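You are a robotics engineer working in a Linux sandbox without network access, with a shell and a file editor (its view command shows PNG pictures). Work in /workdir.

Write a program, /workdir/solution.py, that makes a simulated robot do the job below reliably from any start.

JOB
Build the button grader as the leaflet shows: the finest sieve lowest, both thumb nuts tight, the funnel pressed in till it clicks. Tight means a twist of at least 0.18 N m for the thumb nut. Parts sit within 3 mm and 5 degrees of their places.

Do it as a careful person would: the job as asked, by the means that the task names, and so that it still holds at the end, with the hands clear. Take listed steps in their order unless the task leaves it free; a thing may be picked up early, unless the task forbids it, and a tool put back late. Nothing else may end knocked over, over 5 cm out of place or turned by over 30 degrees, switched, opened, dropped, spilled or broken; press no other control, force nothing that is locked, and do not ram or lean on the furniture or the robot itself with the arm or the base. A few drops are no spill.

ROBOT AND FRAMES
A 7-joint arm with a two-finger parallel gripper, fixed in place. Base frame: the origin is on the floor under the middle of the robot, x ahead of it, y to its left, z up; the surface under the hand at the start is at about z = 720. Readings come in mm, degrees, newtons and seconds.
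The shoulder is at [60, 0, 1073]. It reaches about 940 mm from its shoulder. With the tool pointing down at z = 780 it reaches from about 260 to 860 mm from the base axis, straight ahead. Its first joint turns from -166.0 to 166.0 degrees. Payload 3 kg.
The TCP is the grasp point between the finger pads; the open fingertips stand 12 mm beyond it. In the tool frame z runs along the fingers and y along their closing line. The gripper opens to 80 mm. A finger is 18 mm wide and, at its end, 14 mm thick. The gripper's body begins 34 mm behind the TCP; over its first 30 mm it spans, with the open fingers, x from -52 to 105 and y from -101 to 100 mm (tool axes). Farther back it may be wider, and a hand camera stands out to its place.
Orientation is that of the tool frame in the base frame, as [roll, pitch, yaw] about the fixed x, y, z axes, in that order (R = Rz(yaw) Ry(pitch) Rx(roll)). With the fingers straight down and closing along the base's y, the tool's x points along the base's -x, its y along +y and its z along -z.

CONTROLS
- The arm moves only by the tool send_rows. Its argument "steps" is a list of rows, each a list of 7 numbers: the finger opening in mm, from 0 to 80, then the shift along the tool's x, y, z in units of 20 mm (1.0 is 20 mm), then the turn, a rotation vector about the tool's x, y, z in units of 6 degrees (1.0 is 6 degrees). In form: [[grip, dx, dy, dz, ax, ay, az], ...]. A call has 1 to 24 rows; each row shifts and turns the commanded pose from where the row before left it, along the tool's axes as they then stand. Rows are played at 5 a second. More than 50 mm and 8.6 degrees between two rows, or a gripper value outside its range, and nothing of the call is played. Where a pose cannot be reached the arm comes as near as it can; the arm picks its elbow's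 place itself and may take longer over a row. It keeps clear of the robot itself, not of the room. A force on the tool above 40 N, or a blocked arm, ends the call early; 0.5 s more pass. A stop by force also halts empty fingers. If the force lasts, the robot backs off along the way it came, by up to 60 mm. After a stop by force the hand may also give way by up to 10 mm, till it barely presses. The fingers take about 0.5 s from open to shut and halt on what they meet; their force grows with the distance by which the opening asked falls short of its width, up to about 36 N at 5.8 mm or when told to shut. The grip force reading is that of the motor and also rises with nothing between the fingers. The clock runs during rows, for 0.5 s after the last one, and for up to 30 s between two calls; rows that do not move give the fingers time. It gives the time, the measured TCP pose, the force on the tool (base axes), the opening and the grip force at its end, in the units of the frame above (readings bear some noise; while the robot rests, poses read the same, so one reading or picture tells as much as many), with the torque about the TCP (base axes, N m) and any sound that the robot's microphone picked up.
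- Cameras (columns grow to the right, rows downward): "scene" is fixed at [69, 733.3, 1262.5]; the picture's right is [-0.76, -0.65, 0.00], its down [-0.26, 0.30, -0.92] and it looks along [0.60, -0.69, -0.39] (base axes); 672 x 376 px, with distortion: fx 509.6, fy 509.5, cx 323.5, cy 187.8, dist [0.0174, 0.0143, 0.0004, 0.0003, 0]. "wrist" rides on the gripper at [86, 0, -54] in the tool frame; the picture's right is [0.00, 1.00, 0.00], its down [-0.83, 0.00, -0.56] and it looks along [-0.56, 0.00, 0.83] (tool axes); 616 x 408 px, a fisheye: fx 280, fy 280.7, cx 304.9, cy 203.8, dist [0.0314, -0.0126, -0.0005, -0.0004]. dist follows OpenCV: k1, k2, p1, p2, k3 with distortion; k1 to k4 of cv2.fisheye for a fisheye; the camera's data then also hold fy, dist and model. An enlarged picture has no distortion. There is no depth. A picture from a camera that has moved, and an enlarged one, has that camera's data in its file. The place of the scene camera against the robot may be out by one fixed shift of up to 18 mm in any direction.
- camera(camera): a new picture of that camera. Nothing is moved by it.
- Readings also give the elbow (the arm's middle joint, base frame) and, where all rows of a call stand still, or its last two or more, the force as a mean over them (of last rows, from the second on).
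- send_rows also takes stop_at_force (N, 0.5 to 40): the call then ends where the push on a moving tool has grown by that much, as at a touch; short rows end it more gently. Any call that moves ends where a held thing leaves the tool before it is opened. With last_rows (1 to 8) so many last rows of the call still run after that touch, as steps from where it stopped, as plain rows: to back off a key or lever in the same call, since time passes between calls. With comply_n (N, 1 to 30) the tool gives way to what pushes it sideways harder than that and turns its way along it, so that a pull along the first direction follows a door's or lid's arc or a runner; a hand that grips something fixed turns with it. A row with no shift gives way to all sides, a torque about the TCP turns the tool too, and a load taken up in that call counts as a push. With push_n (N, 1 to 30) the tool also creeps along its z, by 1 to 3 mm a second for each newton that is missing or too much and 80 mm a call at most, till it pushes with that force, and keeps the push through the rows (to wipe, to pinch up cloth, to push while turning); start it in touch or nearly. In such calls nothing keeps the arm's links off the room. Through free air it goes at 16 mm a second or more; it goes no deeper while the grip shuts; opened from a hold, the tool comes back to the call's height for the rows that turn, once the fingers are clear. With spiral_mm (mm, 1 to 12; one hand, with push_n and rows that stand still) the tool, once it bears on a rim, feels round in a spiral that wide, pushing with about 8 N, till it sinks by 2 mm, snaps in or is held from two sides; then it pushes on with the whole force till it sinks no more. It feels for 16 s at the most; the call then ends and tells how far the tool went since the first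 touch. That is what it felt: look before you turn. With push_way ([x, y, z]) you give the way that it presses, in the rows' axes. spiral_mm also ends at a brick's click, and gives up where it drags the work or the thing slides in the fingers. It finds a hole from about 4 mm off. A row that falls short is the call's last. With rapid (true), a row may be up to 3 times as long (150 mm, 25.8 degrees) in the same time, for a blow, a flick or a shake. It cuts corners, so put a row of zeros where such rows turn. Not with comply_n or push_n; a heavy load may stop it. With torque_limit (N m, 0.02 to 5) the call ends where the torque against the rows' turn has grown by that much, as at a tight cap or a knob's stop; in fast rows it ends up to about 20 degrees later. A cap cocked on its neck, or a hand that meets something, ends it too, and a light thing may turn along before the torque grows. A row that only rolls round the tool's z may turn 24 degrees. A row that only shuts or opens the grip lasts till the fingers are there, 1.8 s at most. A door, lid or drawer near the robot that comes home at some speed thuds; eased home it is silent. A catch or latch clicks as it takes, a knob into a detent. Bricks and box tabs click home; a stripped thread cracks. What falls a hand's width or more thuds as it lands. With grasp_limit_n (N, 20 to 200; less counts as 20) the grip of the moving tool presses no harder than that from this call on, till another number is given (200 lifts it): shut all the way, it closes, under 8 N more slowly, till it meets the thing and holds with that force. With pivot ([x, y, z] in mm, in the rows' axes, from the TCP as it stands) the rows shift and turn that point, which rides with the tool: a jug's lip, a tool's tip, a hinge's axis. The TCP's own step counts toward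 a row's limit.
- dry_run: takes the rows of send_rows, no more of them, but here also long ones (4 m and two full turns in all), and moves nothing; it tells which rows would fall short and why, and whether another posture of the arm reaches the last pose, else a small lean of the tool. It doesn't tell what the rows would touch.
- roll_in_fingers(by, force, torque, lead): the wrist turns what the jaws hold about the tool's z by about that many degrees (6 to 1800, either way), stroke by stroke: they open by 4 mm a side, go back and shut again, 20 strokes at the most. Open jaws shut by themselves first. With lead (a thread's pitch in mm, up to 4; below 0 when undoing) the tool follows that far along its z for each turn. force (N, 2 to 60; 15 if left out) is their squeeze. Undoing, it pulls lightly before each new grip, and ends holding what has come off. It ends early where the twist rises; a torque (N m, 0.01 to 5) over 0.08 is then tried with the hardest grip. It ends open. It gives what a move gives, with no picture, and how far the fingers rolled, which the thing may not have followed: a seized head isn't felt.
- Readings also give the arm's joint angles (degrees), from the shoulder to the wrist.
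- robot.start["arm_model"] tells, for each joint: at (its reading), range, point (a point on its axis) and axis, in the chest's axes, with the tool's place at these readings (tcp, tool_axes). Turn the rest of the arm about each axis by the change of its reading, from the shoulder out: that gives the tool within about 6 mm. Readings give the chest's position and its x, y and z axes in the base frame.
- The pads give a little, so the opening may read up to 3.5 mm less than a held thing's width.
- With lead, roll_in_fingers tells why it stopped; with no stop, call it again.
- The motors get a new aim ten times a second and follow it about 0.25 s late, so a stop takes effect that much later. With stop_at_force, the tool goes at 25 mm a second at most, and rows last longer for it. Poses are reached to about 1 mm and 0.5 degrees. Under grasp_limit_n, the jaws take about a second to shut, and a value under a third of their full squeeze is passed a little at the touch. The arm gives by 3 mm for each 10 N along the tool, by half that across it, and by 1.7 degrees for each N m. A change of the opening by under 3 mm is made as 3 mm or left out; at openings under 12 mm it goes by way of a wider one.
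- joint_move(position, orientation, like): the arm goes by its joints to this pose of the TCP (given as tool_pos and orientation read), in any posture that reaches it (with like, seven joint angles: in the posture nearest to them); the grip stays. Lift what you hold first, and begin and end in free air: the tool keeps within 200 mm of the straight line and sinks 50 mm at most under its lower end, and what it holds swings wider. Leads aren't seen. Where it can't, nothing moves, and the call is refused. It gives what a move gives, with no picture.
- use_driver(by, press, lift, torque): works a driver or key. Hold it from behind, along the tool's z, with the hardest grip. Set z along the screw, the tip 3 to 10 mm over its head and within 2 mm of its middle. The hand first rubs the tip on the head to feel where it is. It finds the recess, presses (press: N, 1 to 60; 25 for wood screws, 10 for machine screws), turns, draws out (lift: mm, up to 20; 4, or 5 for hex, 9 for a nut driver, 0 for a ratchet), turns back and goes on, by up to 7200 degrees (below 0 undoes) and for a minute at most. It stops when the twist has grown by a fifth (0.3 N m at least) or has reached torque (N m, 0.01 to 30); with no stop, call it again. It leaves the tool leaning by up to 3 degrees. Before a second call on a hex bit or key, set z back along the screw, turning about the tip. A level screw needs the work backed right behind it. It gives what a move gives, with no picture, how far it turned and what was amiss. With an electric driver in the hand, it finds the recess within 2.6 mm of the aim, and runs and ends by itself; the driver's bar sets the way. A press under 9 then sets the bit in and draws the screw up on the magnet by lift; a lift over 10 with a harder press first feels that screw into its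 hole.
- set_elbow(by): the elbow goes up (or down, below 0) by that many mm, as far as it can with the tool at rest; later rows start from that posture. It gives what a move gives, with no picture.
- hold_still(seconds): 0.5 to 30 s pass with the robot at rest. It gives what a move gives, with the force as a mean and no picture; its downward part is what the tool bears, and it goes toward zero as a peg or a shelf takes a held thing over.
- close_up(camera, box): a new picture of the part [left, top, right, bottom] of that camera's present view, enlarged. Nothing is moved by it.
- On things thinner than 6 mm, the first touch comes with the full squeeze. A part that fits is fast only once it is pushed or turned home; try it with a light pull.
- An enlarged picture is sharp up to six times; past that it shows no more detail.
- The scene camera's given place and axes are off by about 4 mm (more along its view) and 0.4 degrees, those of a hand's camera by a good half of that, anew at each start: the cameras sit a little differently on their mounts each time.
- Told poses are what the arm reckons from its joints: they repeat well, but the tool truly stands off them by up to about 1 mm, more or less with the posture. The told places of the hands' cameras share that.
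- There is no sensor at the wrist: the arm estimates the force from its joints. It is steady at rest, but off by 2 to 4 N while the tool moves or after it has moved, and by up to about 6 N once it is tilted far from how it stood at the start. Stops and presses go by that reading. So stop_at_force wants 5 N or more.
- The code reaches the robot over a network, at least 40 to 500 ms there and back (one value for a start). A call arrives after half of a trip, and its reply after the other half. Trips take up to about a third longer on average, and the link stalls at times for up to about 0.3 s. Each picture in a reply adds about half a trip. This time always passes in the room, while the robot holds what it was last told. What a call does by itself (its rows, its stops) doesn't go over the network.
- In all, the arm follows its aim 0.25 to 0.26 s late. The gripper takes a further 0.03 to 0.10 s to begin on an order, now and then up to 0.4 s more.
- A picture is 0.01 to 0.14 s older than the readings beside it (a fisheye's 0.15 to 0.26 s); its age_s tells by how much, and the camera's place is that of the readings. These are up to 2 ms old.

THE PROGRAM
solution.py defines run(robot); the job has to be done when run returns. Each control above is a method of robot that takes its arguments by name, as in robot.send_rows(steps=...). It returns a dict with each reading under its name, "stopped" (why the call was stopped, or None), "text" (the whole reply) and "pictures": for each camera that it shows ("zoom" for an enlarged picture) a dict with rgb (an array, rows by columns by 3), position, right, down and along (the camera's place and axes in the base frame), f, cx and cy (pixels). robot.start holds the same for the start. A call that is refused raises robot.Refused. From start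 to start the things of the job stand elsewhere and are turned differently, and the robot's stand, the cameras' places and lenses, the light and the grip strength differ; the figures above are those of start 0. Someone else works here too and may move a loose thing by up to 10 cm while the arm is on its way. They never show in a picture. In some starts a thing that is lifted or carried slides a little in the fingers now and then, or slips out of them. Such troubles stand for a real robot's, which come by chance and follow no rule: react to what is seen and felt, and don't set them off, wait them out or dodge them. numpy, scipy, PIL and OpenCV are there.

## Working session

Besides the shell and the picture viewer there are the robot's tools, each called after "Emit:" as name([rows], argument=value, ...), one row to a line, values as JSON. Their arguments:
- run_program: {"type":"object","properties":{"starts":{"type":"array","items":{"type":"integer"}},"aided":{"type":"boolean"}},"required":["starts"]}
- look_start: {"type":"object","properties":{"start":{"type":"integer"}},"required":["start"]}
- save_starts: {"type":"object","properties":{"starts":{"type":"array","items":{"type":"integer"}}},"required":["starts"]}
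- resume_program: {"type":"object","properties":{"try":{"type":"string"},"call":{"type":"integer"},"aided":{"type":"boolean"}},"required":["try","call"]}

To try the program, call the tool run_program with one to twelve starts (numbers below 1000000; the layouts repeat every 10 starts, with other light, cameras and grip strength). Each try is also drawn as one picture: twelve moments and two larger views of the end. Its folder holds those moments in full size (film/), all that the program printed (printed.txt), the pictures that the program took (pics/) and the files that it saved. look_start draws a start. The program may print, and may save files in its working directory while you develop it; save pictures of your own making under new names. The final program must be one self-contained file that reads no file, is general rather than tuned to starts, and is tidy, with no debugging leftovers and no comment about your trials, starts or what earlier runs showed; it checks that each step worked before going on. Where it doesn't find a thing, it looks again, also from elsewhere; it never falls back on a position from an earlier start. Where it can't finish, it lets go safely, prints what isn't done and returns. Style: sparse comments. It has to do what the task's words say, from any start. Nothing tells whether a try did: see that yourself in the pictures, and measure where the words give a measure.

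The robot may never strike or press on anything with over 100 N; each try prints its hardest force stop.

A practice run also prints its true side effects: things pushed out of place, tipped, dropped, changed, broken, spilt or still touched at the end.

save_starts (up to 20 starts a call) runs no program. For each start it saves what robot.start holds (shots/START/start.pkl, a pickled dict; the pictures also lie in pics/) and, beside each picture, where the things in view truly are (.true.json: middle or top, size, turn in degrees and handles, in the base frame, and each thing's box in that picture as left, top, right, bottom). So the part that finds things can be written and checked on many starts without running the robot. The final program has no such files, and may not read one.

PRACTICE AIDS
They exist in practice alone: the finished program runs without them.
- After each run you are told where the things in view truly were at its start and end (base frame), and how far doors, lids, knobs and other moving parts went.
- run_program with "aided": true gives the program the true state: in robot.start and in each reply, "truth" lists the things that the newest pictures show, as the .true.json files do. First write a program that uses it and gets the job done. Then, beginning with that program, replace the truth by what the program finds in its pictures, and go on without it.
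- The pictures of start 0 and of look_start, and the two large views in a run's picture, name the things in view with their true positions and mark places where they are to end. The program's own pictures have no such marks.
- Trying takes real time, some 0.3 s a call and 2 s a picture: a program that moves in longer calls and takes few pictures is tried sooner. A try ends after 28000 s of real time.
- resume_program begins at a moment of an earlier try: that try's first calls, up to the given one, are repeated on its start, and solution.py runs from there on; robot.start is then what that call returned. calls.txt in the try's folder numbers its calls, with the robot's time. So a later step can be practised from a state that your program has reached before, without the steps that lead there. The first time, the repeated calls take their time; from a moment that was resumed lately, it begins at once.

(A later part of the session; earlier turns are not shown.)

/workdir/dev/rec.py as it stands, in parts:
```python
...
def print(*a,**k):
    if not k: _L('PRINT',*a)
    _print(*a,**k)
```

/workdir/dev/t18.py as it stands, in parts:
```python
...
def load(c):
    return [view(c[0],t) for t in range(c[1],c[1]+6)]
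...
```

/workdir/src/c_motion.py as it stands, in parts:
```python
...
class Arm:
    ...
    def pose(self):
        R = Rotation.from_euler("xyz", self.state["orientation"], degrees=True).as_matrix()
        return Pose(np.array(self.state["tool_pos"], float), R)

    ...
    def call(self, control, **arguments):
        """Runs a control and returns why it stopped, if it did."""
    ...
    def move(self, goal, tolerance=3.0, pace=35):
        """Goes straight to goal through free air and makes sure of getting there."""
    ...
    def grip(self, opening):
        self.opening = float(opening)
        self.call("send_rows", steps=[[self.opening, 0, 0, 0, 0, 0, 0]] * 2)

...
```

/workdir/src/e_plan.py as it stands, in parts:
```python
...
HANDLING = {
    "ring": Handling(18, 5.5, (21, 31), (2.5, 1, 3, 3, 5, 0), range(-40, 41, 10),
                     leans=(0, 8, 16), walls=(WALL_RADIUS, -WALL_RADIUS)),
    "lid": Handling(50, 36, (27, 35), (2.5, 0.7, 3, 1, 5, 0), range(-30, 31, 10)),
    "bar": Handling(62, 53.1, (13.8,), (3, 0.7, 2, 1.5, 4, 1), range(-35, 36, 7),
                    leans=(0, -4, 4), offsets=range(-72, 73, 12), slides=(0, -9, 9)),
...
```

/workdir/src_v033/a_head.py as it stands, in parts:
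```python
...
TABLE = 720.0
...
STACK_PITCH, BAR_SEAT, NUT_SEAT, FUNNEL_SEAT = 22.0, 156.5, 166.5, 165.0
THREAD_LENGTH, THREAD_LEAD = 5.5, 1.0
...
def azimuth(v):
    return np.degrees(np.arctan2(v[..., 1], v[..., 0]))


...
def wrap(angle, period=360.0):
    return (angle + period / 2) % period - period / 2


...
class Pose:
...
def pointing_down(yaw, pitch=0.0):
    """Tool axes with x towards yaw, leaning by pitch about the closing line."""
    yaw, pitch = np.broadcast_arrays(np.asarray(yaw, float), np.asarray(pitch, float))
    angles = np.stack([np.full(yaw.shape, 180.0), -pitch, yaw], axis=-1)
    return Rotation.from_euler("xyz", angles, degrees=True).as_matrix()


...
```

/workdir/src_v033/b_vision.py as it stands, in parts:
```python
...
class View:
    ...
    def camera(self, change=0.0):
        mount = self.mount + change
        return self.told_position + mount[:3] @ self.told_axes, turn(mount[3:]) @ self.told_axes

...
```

```bash
cd /workdir && cp solution.py final_034.py && md5sum solution.py runs/034_start100/solution.py && ls dev && cat src/c_motion.py | sed -n 1,175p
```

```text
8aa2961381ee462178cadccf66c68271  solution.py
8aa2961381ee462178cadccf66c68271  runs/034_start100/solution.py
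b0.pkl
b1.pkl
b2.pkl
b3.pkl
b4.pkl
b5.pkl
b6.pkl
b9.pkl
ba.py
ba2.py
body0.py
cal0.pkl
cal1.pkl
cal2.pkl
cal3.pkl
cal4.pkl
cal5.pkl
cal6.pkl
cal9.pkl
cam0.py
crop.py
errs.py
errs2.py
fit0.py
kin.py
lib0.py
loc.py
mk.py
mont.py
rec.py
res.py
res2.py
showfit.py
sol.py
t.py
t1.py
t10.py
t11.py
t12.py
t13.py
t14.py
t15.py
t16.py
t17.py
t18.py
t19.py
t2.py
t3.py
t4.py
t5.py
t6.py
t7.py
t8.py
t9.py
tr.py
x0.npy
x_drop.py
x_drop2.py
x_drop3.py
x_nut.py
x_survey.py
x_t.py


# ---------------------------------------------------------------- the arm and the room it needs

def ball_row(a, b, radius, count):
    return np.c_[np.linspace(a, b, count), np.full(count, radius)]


FOREARM_BALLS = np.vstack([
    ball_row((0, -10, 0), (0, 82, 0), 51.5, 6), ball_row((0, 82, -40), (0, 60, -200), 40, 5),
    ball_row((0, 20, -220), (0, 0, -320), 60, 3)])
WRIST_BALLS = np.vstack([
    ball_row((-88, 0, -45), (-88, 0, 72), 49, 6), ball_row((-30, 0, -5), (-60, 0, -15), 52, 2)])
HAND_BALLS = np.vstack([
    ball_row((0, -80, -55), (0, 80, -55), 23, 13), ball_row((0, -80, -90), (0, 85, -90), 26, 9),
    ball_row((40, -40, -128), (54, -54, -128), 27, 2), ball_row((40, 0, -95), (75, 0, -80), 10, 4),
    ball_row((91, 0, -62), (91, 0, -76), 20, 2), ball_row((-38, -8, -64), (-38, 8, -64), 19, 2),
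    ball_row((-38, -8, -88), (-38, 8, -88), 19, 2), ball_row((-15, -56, -96), (-15, 56, -96), 18, 7),
    ball_row((15, -56, -96), (15, 56, -96), 18, 7)])
UPPER_ARM, FOREARM, WRIST_OFFSET, LONGEST_REACH = 326.6, 392.8, 88.0, 715.5
ROLL_RANGE, MAST_AZIMUTH = (-200.0, 110.0), 143.0


def wrist_place(flange, z, lead):
    """The wrist when it stands off the flange towards lead: that offset, the way to the elbow, the reach."""
    offset = unit(lead - dot(lead, z)[:, None] * z)
    to_shoulder = SHOULDER - flange - WRIST_OFFSET * offset
    reach = np.linalg.norm(to_shoulder, axis=-1)
    corner = (FOREARM ** 2 + reach ** 2 - UPPER_ARM ** 2) / (2 * FOREARM * reach)
    slope = np.arcsin(to_shoulder[:, 2] / reach) + np.arccos(corner.clip(-1, 1)) + np.radians(12.1)
    return offset, unit(flat(to_shoulder)) * np.cos(slope)[:, None] + UP * np.sin(slope)[:, None], reach


def arm_balls(p, R, opening):
    """Spheres round the fingers, hand, wrist and forearm at n tool poses, and which poses the arm can take."""
    z = R[..., 2]
    flange = p - 207 * z
    inward = unit(flat(SHOULDER - flange))
    offset, back, reach = wrist_place(flange, z, inward)
    overbent = np.maximum(0, -dot(back, offset))
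    for _ in range(2):
        offset, back, reach = wrist_place(flange, z, back + (0.15 + 1.5 * overbent[:, None]) * inward)
    # The wrist bends back only a little past straight, and not at all while the hand leans aside.
    possible = (reach < LONGEST_REACH) & (overbent <= np.maximum(0, 0.4 - abs(dot(z, np.cross(UP, inward)))))
    wrist, side = flange + WRIST_OFFSET * offset, np.cross(z, offset)
    links = ((p, R, finger_balls(opening + 0 * reach)), (p, R, HAND_BALLS[None]),
             (wrist, np.stack([offset, side, z], axis=-1), WRIST_BALLS[None]),
             (wrist, np.stack([np.cross(back, side), side, -back], axis=-1), FOREARM_BALLS[None]))
    centres = [origin[:, None] + balls[..., :3] @ axes.swapaxes(1, 2) for origin, axes, balls in links]
    return np.hstack(centres), np.hstack([balls[0, :, 3] for _, _, balls in links]), possible


def polar(p, R):
    """Tool poses as azimuth, radius and height about the shoulder, two angles of lean, and roll."""
    angle, radius = azimuth(p - SHOULDER), np.linalg.norm(flat(p - SHOULDER), axis=-1)
    local = turn(-angle[..., None] * UP) @ R
    axis = np.cross(-UP, local[..., 2])
    lean = unit(axis) * zenith(-local[..., 2])[..., None]
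    roll = wrap(210 - azimuth((turn(-lean) @ local)[..., 0])) - 30
    return np.stack([angle, radius, p[..., 2], lean[..., 0], lean[..., 1], roll], axis=-1)


def from_polar(c):
    c = np.asarray(c, float)
    p = flat(SHOULDER) + heading(c[..., 0]) * c[..., 1:2] + UP * c[..., 2:3]
    return p, turn(c[..., :1] * UP) @ turn(c[..., 3:] * [1, 1, 0]) @ pointing_down(180 - c[..., 5])


def eased(count):
    """Fractions of a way that start and end gently."""
    steps = np.minimum(np.minimum(np.arange(count) + 1, count - np.arange(count)), 3)
    return np.cumsum(steps) / steps.sum()


def swing(start, goal, pace=42):
    """Tool poses from start to goal round the shoulder, one for each row."""
    a, b = polar(start.p, start.R), polar(goal.p, goal.R)
    change = b - a
    way = np.linalg.norm([np.radians(change[0]) * max(a[1], b[1]), change[1], change[2]])
    angle = abs(change[0] - change[5]) + np.linalg.norm(change[3:5])
    return from_polar(a + eased(int(max(way / pace, angle / pace * 5.6)) + 3)[:, None] * change)


class Room:
    """What stands on and round the table: upright blocks with round corners, and loose points."""

    def __init__(self, blocks, cloud=None):
        self.blocks, self.cloud = blocks, cloud

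    def gaps(self, centres, radii):
        gap = np.full(centres.shape[:-1], 99.0)
        for pose, half, corner, top in self.blocks:
            local = (centres - pose.p)[..., :2] @ turn(UP * pose.yaw)[:2, :2]
            beside = np.linalg.norm(np.maximum(abs(local) - half, 0), axis=-1) - corner
            gap = np.minimum(gap, np.hypot(np.maximum(beside, 0), np.maximum(centres[..., 2] - pose.p[2] - top, 0)))
        if self.cloud is not None:
            gap = np.minimum(gap, self.cloud.query(centres, distance_upper_bound=99)[0])
        return gap - radii

    def clearance(self, p, R, opening, load=None):
        """The least gap that the arm leaves at each pose; below zero where it can't be there."""
        centres, radii, possible = arm_balls(p, R, opening)
        gaps, fingers = self.gaps(centres, radii), len(finger_balls(0))
        over_table = centres[..., 2] - TABLE - radii
        gaps[:, :fingers] = np.where(over_table > 1, 2 * gaps - 2, -9)[:, :fingers]
        gaps[:, fingers:] = np.minimum(gaps, 1.5 * over_table)[:, fingers:]
        least = gaps.min(axis=1)
        if load is not None:
            least = np.minimum(least, self.gaps(p[:, None] + load @ R.swapaxes(1, 2), 0).min(axis=1))
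        return np.where(possible, least, -99.0)


class Arm:
    def __init__(self, robot):
        self.robot, self.state = robot, robot.start
        self.opening, self.mount = float(min(80, round(self.width))), np.zeros(6)
        self.clicks = 0

    @property
    def pose(self):
        R = Rotation.from_euler("xyz", self.state["orientation"], degrees=True).as_matrix()
        return Pose(np.array(self.state["tool_pos"], float), R)

    @property
    def width(self):
        return self.state["gripper_width"]

    def call(self, control, **arguments):
        """Runs a control and returns why it stopped, if it did."""
        try:
            self.state = getattr(self.robot, control)(**arguments)
        except self.robot.Refused as refusal:
            raise Failed(f"{control} was refused: {refusal}") from None
        heard = [line for line in self.state["text"].splitlines() if line.startswith("heard")]
        self.clicks += any(sound in line for line in heard for sound in ("snap", "click"))
        if "held thing left" in (self.state["stopped"] or ""):
            raise Failed("it slipped out of the fingers")
        return self.state["stopped"]

    def follow(self, path, **options):
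        while path:
            rows, here = [], self.pose
            while path and len(rows) < 24:
                step = here.inverse() @ path[0]
                share = 1 / max(1, np.linalg.norm(step.p) / 48, np.linalg.norm(rotvec(step.R)) / 8.3)
                shift, spin = step.p * share, rotvec(step.R) * share
                rows.append([self.opening, *(shift / 20).tolist(), *(spin / 6).tolist()])
                here, path = here @ Pose(shift, turn(spin)), path[int(share == 1):]
            if self.call("send_rows", steps=rows, **options):
                return self.state["stopped"]
        return None

    def line(self, goal, pace, **options):
        """Goes straight to goal, by pace mm in each row."""
        start = self.pose
        shift, spin = goal.p - start.p, rotvec(goal.R @ start.R.T)
        count = int(max(np.linalg.norm(shift) / pace, np.linalg.norm(spin) / 6)) + 1
        shares = eased(count + 2) if pace > 20 and count > 1 else np.arange(1, count + 1) / count
        return self.follow([Pose(start.p + s * shift, turn(s * spin) @ start.R) for s in shares], **options)

    def move(self, goal, tolerance=3.0, pace=35):
        """Goes straight to goal through free air and makes sure of getting there."""
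        for attempt in range(4):
            miss = self.pose.inverse() @ goal
            if np.linalg.norm(miss.p) < tolerance and np.linalg.norm(rotvec(miss.R)) < 0.7 * tolerance:
                return
            if self.line(goal, pace):
                raise Failed(f"the arm stopped: {self.state['stopped']}")
        if np.linalg.norm(self.pose.p - goal.p) > tolerance + 3:
            raise Failed("the arm fell short")

    def feel(self, goal, beyond=0.0, slack=1.5):
        """Goes down to goal, and a little beyond, unless it meets something. Returns how far above goal it ends."""
        for attempt in range(4):
            height = self.pose.p[2]
```

```bash
cd /workdir && for s in 100 101 102 103 104 105 106 107 108 109; do tail -1 runs/034_start$s/calls.txt; done; sed -n 1,60p src/a_head.py; cat dev/mk.py
```

```text
470 1354.1 s send_rows
478 1203.0 s send_rows
435 1059.6 s send_rows
417 1041.4 s send_rows
419 986.7 s send_rows
418 1224.1 s send_rows
481 1130.9 s send_rows
497 1503.7 s send_rows
407 997.6 s send_rows
404 1085.0 s send_rows
"""Builds the button grader: pan, five sieves, lid, clamp bar, two thumb nuts, funnel.

Lengths are in mm and angles in degrees. A part's frame has its origin in the middle of
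its underside and z along its axis.
"""
from contextlib import suppress
from dataclasses import dataclass, field
from functools import cache, cached_property, partial
from itertools import product

import cv2
import numpy as np
from scipy import ndimage
from scipy.optimize import linear_sum_assignment
from scipy.spatial import Delaunay, cKDTree
from scipy.spatial.transform import Rotation

TABLE = 720.0
UP = np.array([0.0, 0.0, 1.0])
SHOULDER = np.array([60.0, 0.0, 1073.0])
ROD_OFFSET, ROD_TOP, PLATE_TOP = 68.0, 184.0, 12.0
STACK_PITCH, BAR_SEAT, NUT_SEAT, FUNNEL_SEAT = 22.0, 156.5, 166.5, 165.0
THREAD_LENGTH, THREAD_LEAD = 5.5, 1.0
WALL_RADIUS = 43.4
RINGS = ("catch pan", "blue sieve", "green sieve", "yellow sieve", "orange sieve", "red sieve")
HUES = {"blue sieve": 222, "green sieve": 145, "yellow sieve": 48, "orange sieve": 24, "red sieve": 356}
NUTS = ("first thumb nut", "second thumb nut")
ORDER = RINGS + ("sieve lid", "clamp bar") + NUTS + ("funnel",)


class Failed(Exception):
    """A step that did not work."""


# ---------------------------------------------------------------- geometry

def heading(angle):
    a = np.radians(angle)
    return np.stack([np.cos(a), np.sin(a), np.zeros_like(a)], axis=-1)


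def azimuth(v):
    return np.degrees(np.arctan2(v[..., 1], v[..., 0]))


def zenith(v):
    return np.degrees(np.arccos(np.clip(v[..., 2], -1, 1)))


def wrap(angle, period=360.0):
    return (angle + period / 2) % period - period / 2


def unit(v):
    return v / (np.linalg.norm(v, axis=-1, keepdims=True) + 1e-12)


def dot(a, b):
    return (a * b).sum(axis=-1)

"""mk.py [extra.py]: writes solution.py from src (+ a throw-away tail)"""
import sys, glob
src=''.join(open(f).read() for f in sorted(glob.glob('/workdir/src/[a-z]_*.py')))
for f in sys.argv[1:]: src+='\n\n'+open(f).read()
compile(src,'solution.py','exec')
open('/workdir/solution.py','w').write(src)
```

```bash
cd /workdir && cat > dev/x_probe.py <<'EOF'
def run(robot):
    arm = Arm(robot)
    def nuts():
        r = robot.camera(camera="wrist")
        return [(t["name"], t.get("middle"), t.get("turn", t.get("turned"))) for t in r["truth"] if "nut" in t["name"]], r["truth"]
    found, truth = nuts()
    print(truth[0])
    print("before", found)
    centre = np.mean([n[1] for n in found], axis=0)
    top = arm.pose.p[2]
    for _, p, _ in found:
        p = np.array(p, float)
        along = azimuth(p - centre)
        yaw = min([along, along + 180], key=lambda y: abs(wrap(y - arm.pose.yaw)))
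        arm.grip(HANDLING["nut"].opening + 5)
        arm.move(Pose(np.r_[p[:2], top], pointing_down(yaw)))
        arm.move(Pose(np.r_[p[:2], TABLE + NUT_SEAT + 16.5], pointing_down(yaw)), tolerance=1.0, pace=15)
        stopped = arm.call("roll_in_fingers", by=90, force=20, torque=0.19, lead=THREAD_LEAD)
        print(p, stopped, arm.state.get("fingers rolled"))
        arm.opening = arm.width
        arm.move(Pose(np.r_[p[:2], top], arm.pose.R))
    arm.move(Pose(np.r_[centre[:2], top], arm.pose.R))
    print("after", nuts()[0])
EOF
python dev/mk.py dev/x_probe.py; python - <<'EOF'
import json,glob
f=sorted(glob.glob('/workdir/shots/*/pics/*.true.json'))[0]
print(f); d=json.load(open(f)); print(str(d)[:600])
EOF
```

```text
/workdir/shots/0/pics/000_scene.true.json
{'time_s': 0.0, 'things': [{'name': 'catch pan', 'centre': [799.0, 272.0, 734.0], 'size': [90.0, 90.0, 28.0], 'yaw': -90.0, 'tilt': 0, 'foot_top_z': [720.0, 748.0], 'box': [170, 244, 220, 280]}, {'name': 'blue sieve', 'centre': [566.0, -15.0, 734.0], 'size': [90.0, 90.0, 28.0], 'yaw': 178.0, 'tilt': 0, 'foot_top_z': [720.0, 748.0], 'box': [362, 228, 408, 261]}, {'name': 'green sieve', 'centre': [498.0, 150.0, 734.0], 'size': [90.0, 90.0, 28.0], 'yaw': -178.0, 'tilt': 0, 'foot_top_z': [720.0, 748.0], 'box': [336, 273, 389, 316]}, {'name': 'yellow sieve', 'centre': [765.0, -236.0, 734.0], 'size'
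```

```bash
cd /workdir && sed -i 's/t.get("middle"), t.get("turn", t.get("turned"))/t["centre"], t["yaw"]/' dev/x_probe.py && python dev/mk.py dev/x_probe.py && tail -22 solution.py | head -6
```

```text
    arm = Arm(robot)
    def nuts():
        r = robot.camera(camera="wrist")
        return [(t["name"], t["centre"], t["yaw"]) for t in r["truth"] if "nut" in t["name"]], r["truth"]
    found, truth = nuts()
    print(truth[0])
```

Emit:
resume_program(try="034_start108", call=407, aided=true)

```text
start 108: the program ran to its end; ended at 1037 s after 13 calls; force stops 0; side effects: none; picture: runs/035_start108/film.png
truly, at the start (base frame, mm): catch pan middle [119.0, 734.0, 734.0], turned 9.0 degrees; blue sieve middle [265.0, 542.0, 734.0], turned -21.0 degrees; green sieve middle [8.0, 559.0, 734.0], turned -76.0 degrees; yellow sieve middle [633.0, 462.0, 734.0], turned -98.0 degrees; orange sieve middle [138.0, 609.0, 734.0], turned 1.0 degrees; red sieve middle [483.0, 662.0, 734.0], turned -9.0 degrees; sieve lid middle [-9.0, 741.0, 737.0], turned -96.0 degrees; clamp bar middle [298.0, 764.0, 725.0], turned -8.0 degrees; thumb nut middle [100.0, 487.0, 727.0], turned 16.0 degrees; thumb nut middle [384.0, 538.0, 727.0], turned -177.0 degrees; funnel middle [389.0, 384.0, 741.0], turned 105.0 degrees
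truly, at the end (base frame, mm): catch pan middle [291.0, 646.0, 746.0], turned 103.0 degrees; blue sieve middle [290.0, 645.0, 768.0], turned -61.0 degrees; green sieve middle [290.0, 645.0, 790.0], turned -142.0 degrees; yellow sieve middle [290.0, 645.0, 812.0], turned -108.0 degrees; orange sieve middle [291.0, 646.0, 834.0], turned -47.0 degrees; red sieve middle [291.0, 646.0, 856.0], turned -27.0 degrees; sieve lid middle [291.0, 646.0, 881.0], turned -121.0 degrees; clamp bar middle [290.0, 645.0, 881.0], turned 1.0 degrees; thumb nut middle [358.0, 645.0, 894.0], turned -35.0 degrees; thumb nut middle [222.0, 645.0, 892.0], turned -145.0 degrees; funnel middle [291.0, 646.0, 906.0], turned 125.0 degrees; leaflet middle [318.0, 941.0, 853.0], turned -2.0 degrees
{'name': 'catch pan', 'centre': [291.0, 646.0, 746.0], 'size': [90.0, 90.0, 28.0], 'yaw': 103.0, 'tilt': 0, 'foot_top_z': [732.0, 760.0]}
before [('thumb nut', [358.0, 645.0, 894.0], -35.0), ('thumb nut', [222.0, 645.0, 892.0], -146.0)]
[358. 645. 894.] the twist at the wrist rose to the torque asked for 0.0
[222. 645. 892.] the twist at the wrist rose to the torque asked for 2.0
after [('thumb nut', [358.0, 645.0, 894.0], -35.0), ('thumb nut', [222.0, 645.0, 892.0], -145.0)]
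```

Emit:
resume_program(try="034_start101", call=478, aided=true)

```text
start 101: the program ran to its end; ended at 1245 s after 15 calls; force stops 0; side effects: none; picture: runs/036_start101/film.png
truly, at the start (base frame, mm): catch pan middle [540.0, -238.0, 734.0], turned -58.0 degrees; blue sieve middle [559.0, -445.0, 734.0], turned -40.0 degrees; green sieve middle [461.0, 73.0, 734.0], turned -127.0 degrees; yellow sieve middle [712.0, -529.0, 734.0], turned 73.0 degrees; orange sieve middle [465.0, -97.0, 734.0], turned -98.0 degrees; red sieve middle [687.0, -396.0, 734.0], turned -93.0 degrees; sieve lid middle [655.0, 42.0, 737.0], turned -106.0 degrees; clamp bar middle [788.0, -223.0, 725.0], turned 95.0 degrees; thumb nut middle [666.0, -55.0, 727.0], turned 5.0 degrees; thumb nut middle [742.0, -82.0, 727.0], turned -66.0 degrees; funnel middle [500.0, -578.0, 741.0], turned -78.0 degrees; button back middle [610.0, 205.0, 744.0], turned -90.0 degrees; button centre middle [610.0, 145.0, 725.0], turned -90.0 degrees
truly, at the end (base frame, mm): catch pan middle [645.0, -240.0, 746.0], turned -91.0 degrees; blue sieve middle [645.0, -240.0, 768.0], turned -59.0 degrees; green sieve middle [645.0, -240.0, 790.0], turned 164.0 degrees; yellow sieve middle [645.0, -240.0, 812.0], turned 72.0 degrees; orange sieve middle [645.0, -240.0, 834.0], turned -142.0 degrees; red sieve middle [645.0, -240.0, 856.0], turned -155.0 degrees; sieve lid middle [645.0, -240.0, 881.0], turned -133.0 degrees; clamp bar middle [646.0, -241.0, 881.0], turned 90.0 degrees; thumb nut middle [645.0, -308.0, 892.0], turned -51.0 degrees; thumb nut middle [645.0, -172.0, 894.0], turned -66.0 degrees; funnel middle [645.0, -240.0, 906.0], turned -48.0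 degrees; leaflet middle [946.0, -221.0, 853.0], turned -91.0 degrees
truly, parts that move: top chest drawer slides from 0 (shut) to 313 (open) mm: 0 at the start, 0 to 0 on the way, 0 at the end
{'name': 'catch pan', 'centre': [645.0, -240.0, 746.0], 'size': [90.0, 90.0, 28.0], 'yaw': -91.0, 'tilt': 0, 'foot_top_z': [732.0, 760.0]}
before [('thumb nut', [645.0, -308.0, 892.0], -51.0), ('thumb nut', [645.0, -172.0, 894.0], -66.0)]
[ 645. -308.  892.] the twist at the wrist rose to the torque asked for 2.0
[ 645. -172.  894.] the twist at the wrist rose to the torque asked for 12.0
after [('thumb nut', [645.0, -308.0, 892.0], -51.0), ('thumb nut', [645.0, -172.0, 894.0], -66.0)]
```

Emit:
resume_program(try="034_start107", call=497, aided=true)

```text
start 107: the program ran to its end; ended at 1547 s after 13 calls; force stops 0; side effects: none; picture: runs/037_start107/film.png
truly, at the start (base frame, mm): catch pan middle [503.0, 466.0, 734.0], turned -38.0 degrees; blue sieve middle [695.0, 193.0, 734.0], turned -56.0 degrees; green sieve middle [341.0, 456.0, 734.0], turned -144.0 degrees; yellow sieve middle [854.0, 175.0, 734.0], turned -48.0 degrees; orange sieve middle [455.0, 264.0, 734.0], turned 108.0 degrees; red sieve middle [772.0, 343.0, 734.0], turned 47.0 degrees; sieve lid middle [439.0, 604.0, 737.0], turned -38.0 degrees; clamp bar middle [654.0, 510.0, 725.0], turned -25.0 degrees; thumb nut middle [582.0, 627.0, 727.0], turned -72.0 degrees; thumb nut middle [560.0, 217.0, 727.0], turned -15.0 degrees; funnel middle [736.0, 87.0, 741.0], turned -133.0 degrees
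truly, at the end (base frame, mm): catch pan middle [626.0, 357.0, 746.0], turned -98.0 degrees; blue sieve middle [626.0, 357.0, 768.0], turned -87.0 degrees; green sieve middle [626.0, 357.0, 790.0], turned 146.0 degrees; yellow sieve middle [626.0, 358.0, 812.0], turned -75.0 degrees; orange sieve middle [625.0, 357.0, 834.0], turned 60.0 degrees; red sieve middle [625.0, 357.0, 856.0], turned -6.0 degrees; sieve lid middle [626.0, 357.0, 881.0], turned -62.0 degrees; clamp bar middle [626.0, 358.0, 881.0], turned -45.0 degrees; thumb nut middle [578.0, 405.0, 893.0], turned -154.0 degrees; thumb nut middle [674.0, 309.0, 893.0], turned -36.0 degrees; funnel middle [626.0, 357.0, 906.0], turned -109.0 degrees; leaflet middle [863.0, 538.0, 853.0], turned -44.0 degrees
truly, parts that move: top chest drawer slides from 0 (shut) to 313 (open) mm: 0 at the start, 0 to 0 on the way, 0 at the end
{'name': 'catch pan', 'centre': [626.0, 357.0, 746.0], 'size': [90.0, 90.0, 28.0], 'yaw': -98.0, 'tilt': 0, 'foot_top_z': [732.0, 760.0]}
before [('thumb nut', [578.0, 405.0, 893.0], -154.0), ('thumb nut', [674.0, 309.0, 893.0], -36.0)]
[578. 405. 893.] the twist at the wrist rose to the torque asked for 1.0
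[674. 309. 893.] the twist at the wrist rose to the torque asked for 32.0
after [('thumb nut', [578.0, 405.0, 893.0], -154.0), ('thumb nut', [674.0, 309.0, 893.0], -36.0)]
```

```bash
cd /workdir && python dev/mk.py && md5sum solution.py final_034.py runs/034_start10[0-9]/solution.py | awk '{print $1}' | sort | uniq -c; tail -12 solution.py; grep -n "#" solution.py | cut -c1-150; grep -il "stop\|force" runs/034_start103/calls.txt runs/034_start103/printed.txt; for s in 100 101 102 103 104 105 106 107 108 109; do echo "$s: $(tr '\n' '|' < runs/034_start$s/printed.txt)"; done
```

```text
     12 8aa2961381ee462178cadccf66c68271


def run(robot):
    job = Job(robot)
    try:
        job.build()
    except Failed as trouble:
        print(trouble)
        job.retire()
    left = [f"fit the {name}" for name in ORDER if name not in job.bench.seated]
    left += [f"tighten the {name}" for name in NUTS if name not in job.tight]
    print("Not done: " + ", ".join(left) if left else "The grader is built.")
35:# ---------------------------------------------------------------- geometry
116:    circles: tuple          # x, radius, z
117:    slab: tuple = ()        # half length, half width, z
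118:    rods: tuple = ()        # x, radius, lowest z, highest z
119:    profile: tuple = ()     # radius, z of a turned part's outside, for views from the side or from below
120:    bore: float = 0.0       # its radius at the underside
121:    toppled: tuple = ()     # the tilts at which it may come to rest
186:# ---------------------------------------------------------------- pictures
490:# ---------------------------------------------------------------- the arm and the room it needs
530:    # The wrist bends back only a little past straight, and not at all while the hand leans aside.
713:            # The forearm lies behind the pedestal's mast: back off, fold up and pass inside it.
744:# ---------------------------------------------------------------- what is where
746:FOOTPRINTS = {  # half sides, corner radius, top
915:        # A nut on its rod is never pulled at: it may be on the thread.
966:                    # A toppled part shows fainter edges, and no part sinks into the table.
985:# ---------------------------------------------------------------- choosing grips
989:    opening: float          # of the fingers on their way in and out
990:    width: float            # that they read while they hold the part
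991:    heights: tuple          # of the TCP over the part's underside, the surest first
992:    play: tuple             # how far the part may shift and turn in the fingers
993:    pitches: tuple          # of the tool about its closing line
994:    leans: tuple = (0,)     # of the tool across it; the part tips as the fingers shut
995:    walls: tuple = (0,)     # places of the TCP along the closing line
996:    offsets: tuple = (0,)   # and across it
997:    slides: tuple = (0,)    # of the part on the table as the fingers shut
1020:    seats: bool             # whether the part can be seated without another grip
1068:    # Beyond the kit the room is little known, so a hand that must lean is best leant towards the robot.
1119:# ---------------------------------------------------------------- the job
1275:            # Near their limit the fingers may slip on a tight nut, which then still takes the lesser torque.
100: The grader is built.|
101: second thumb nut: it slipped out of the fingers|The grader is built.|
102: The grader is built.|
103: catch pan: it is not where it was|The grader is built.|
104: The grader is built.|
105: The grader is built.|
106: catch pan: it is not where it was|The grader is built.|
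107: catch pan: it is not where it was|second thumb nut: it slipped out of the fingers|The grader is built.|
108: The grader is built.|
109: The grader is built.|
```

View /workdir/runs/034_start103/film.png

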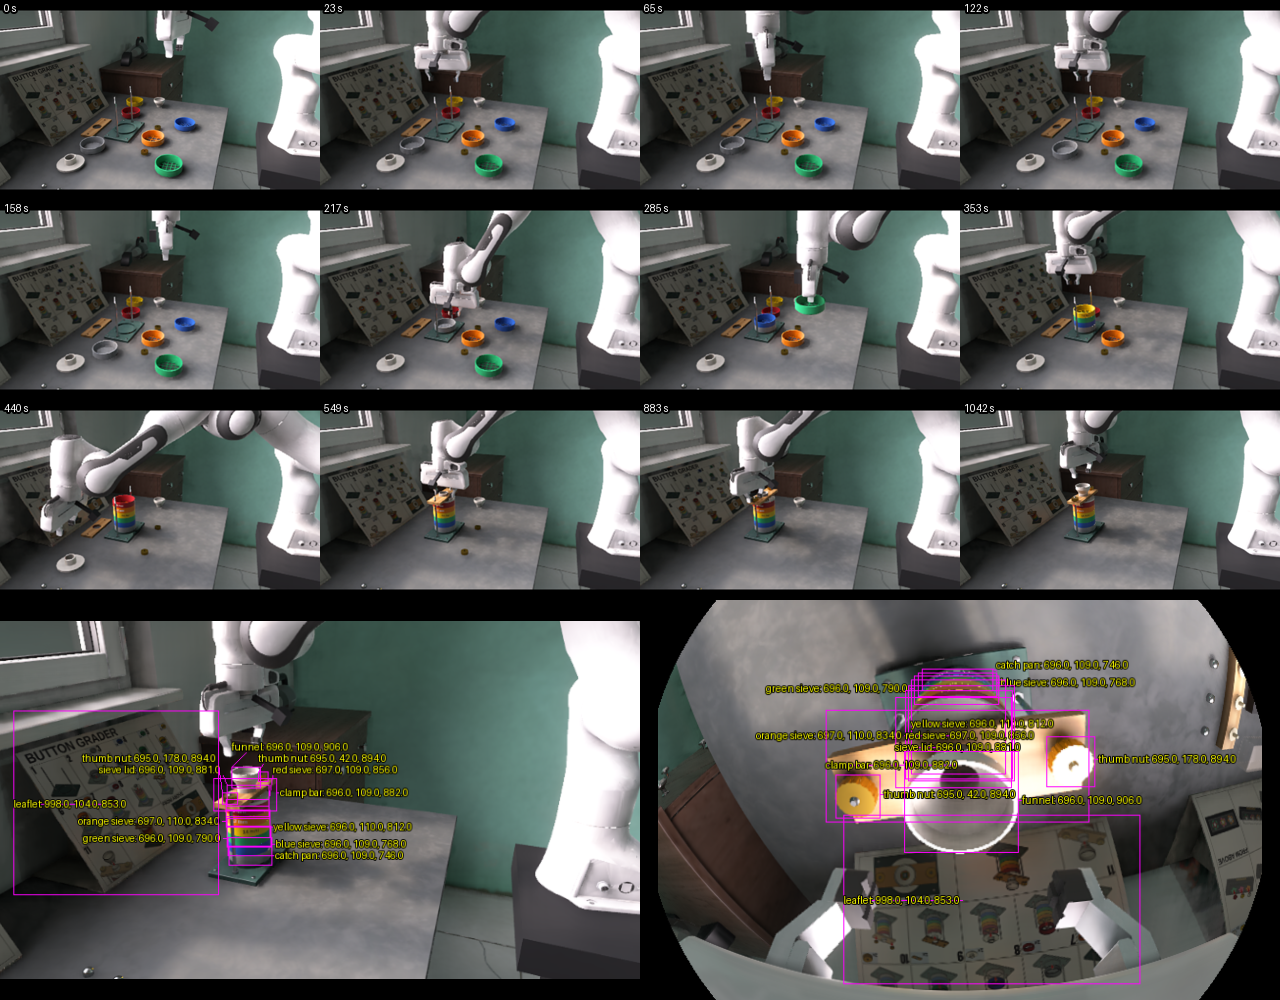

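View /workdir/runs/034_start106/film.png

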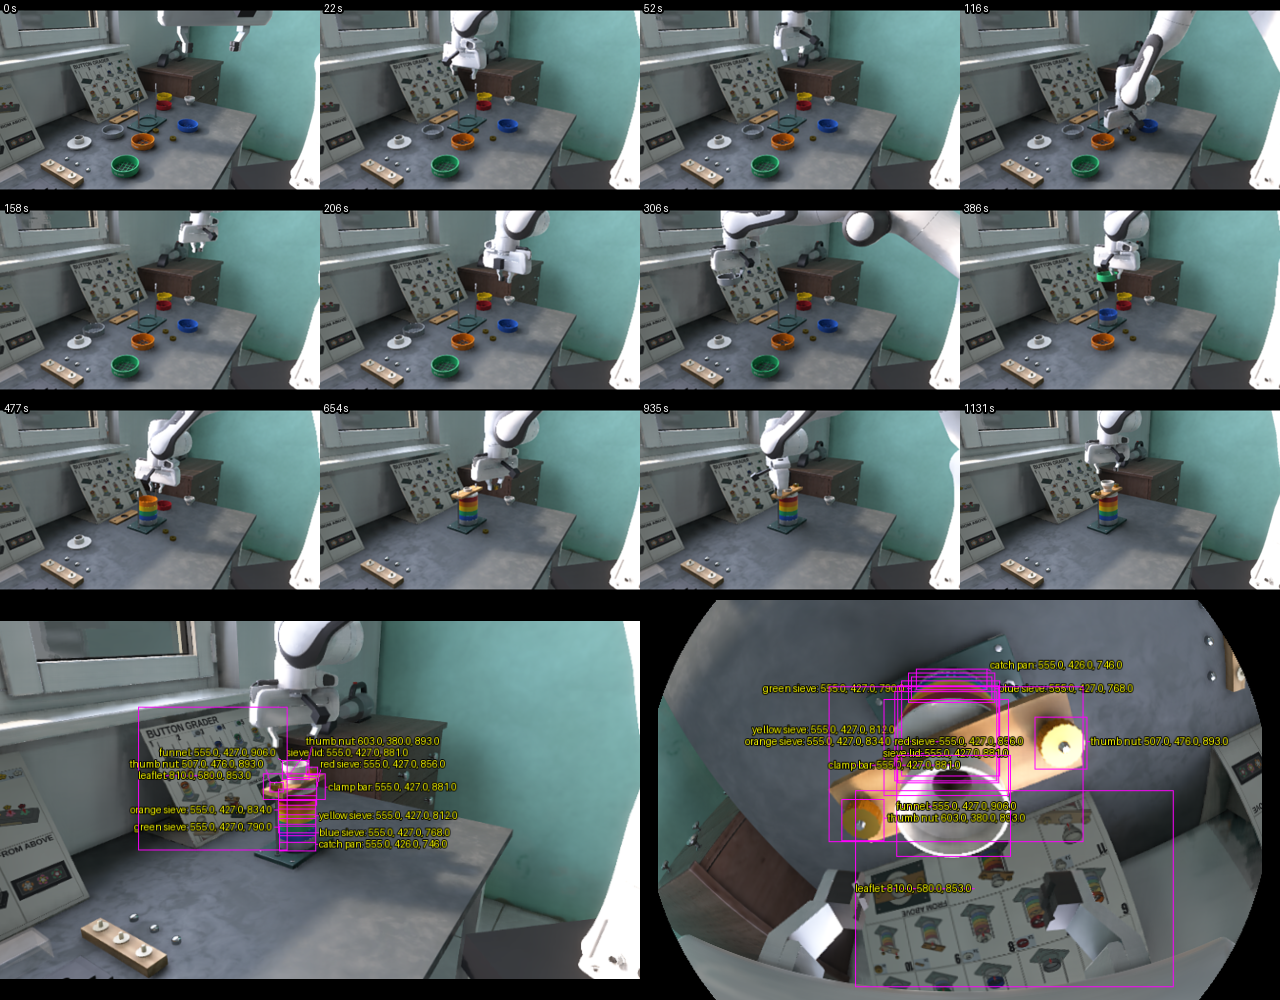

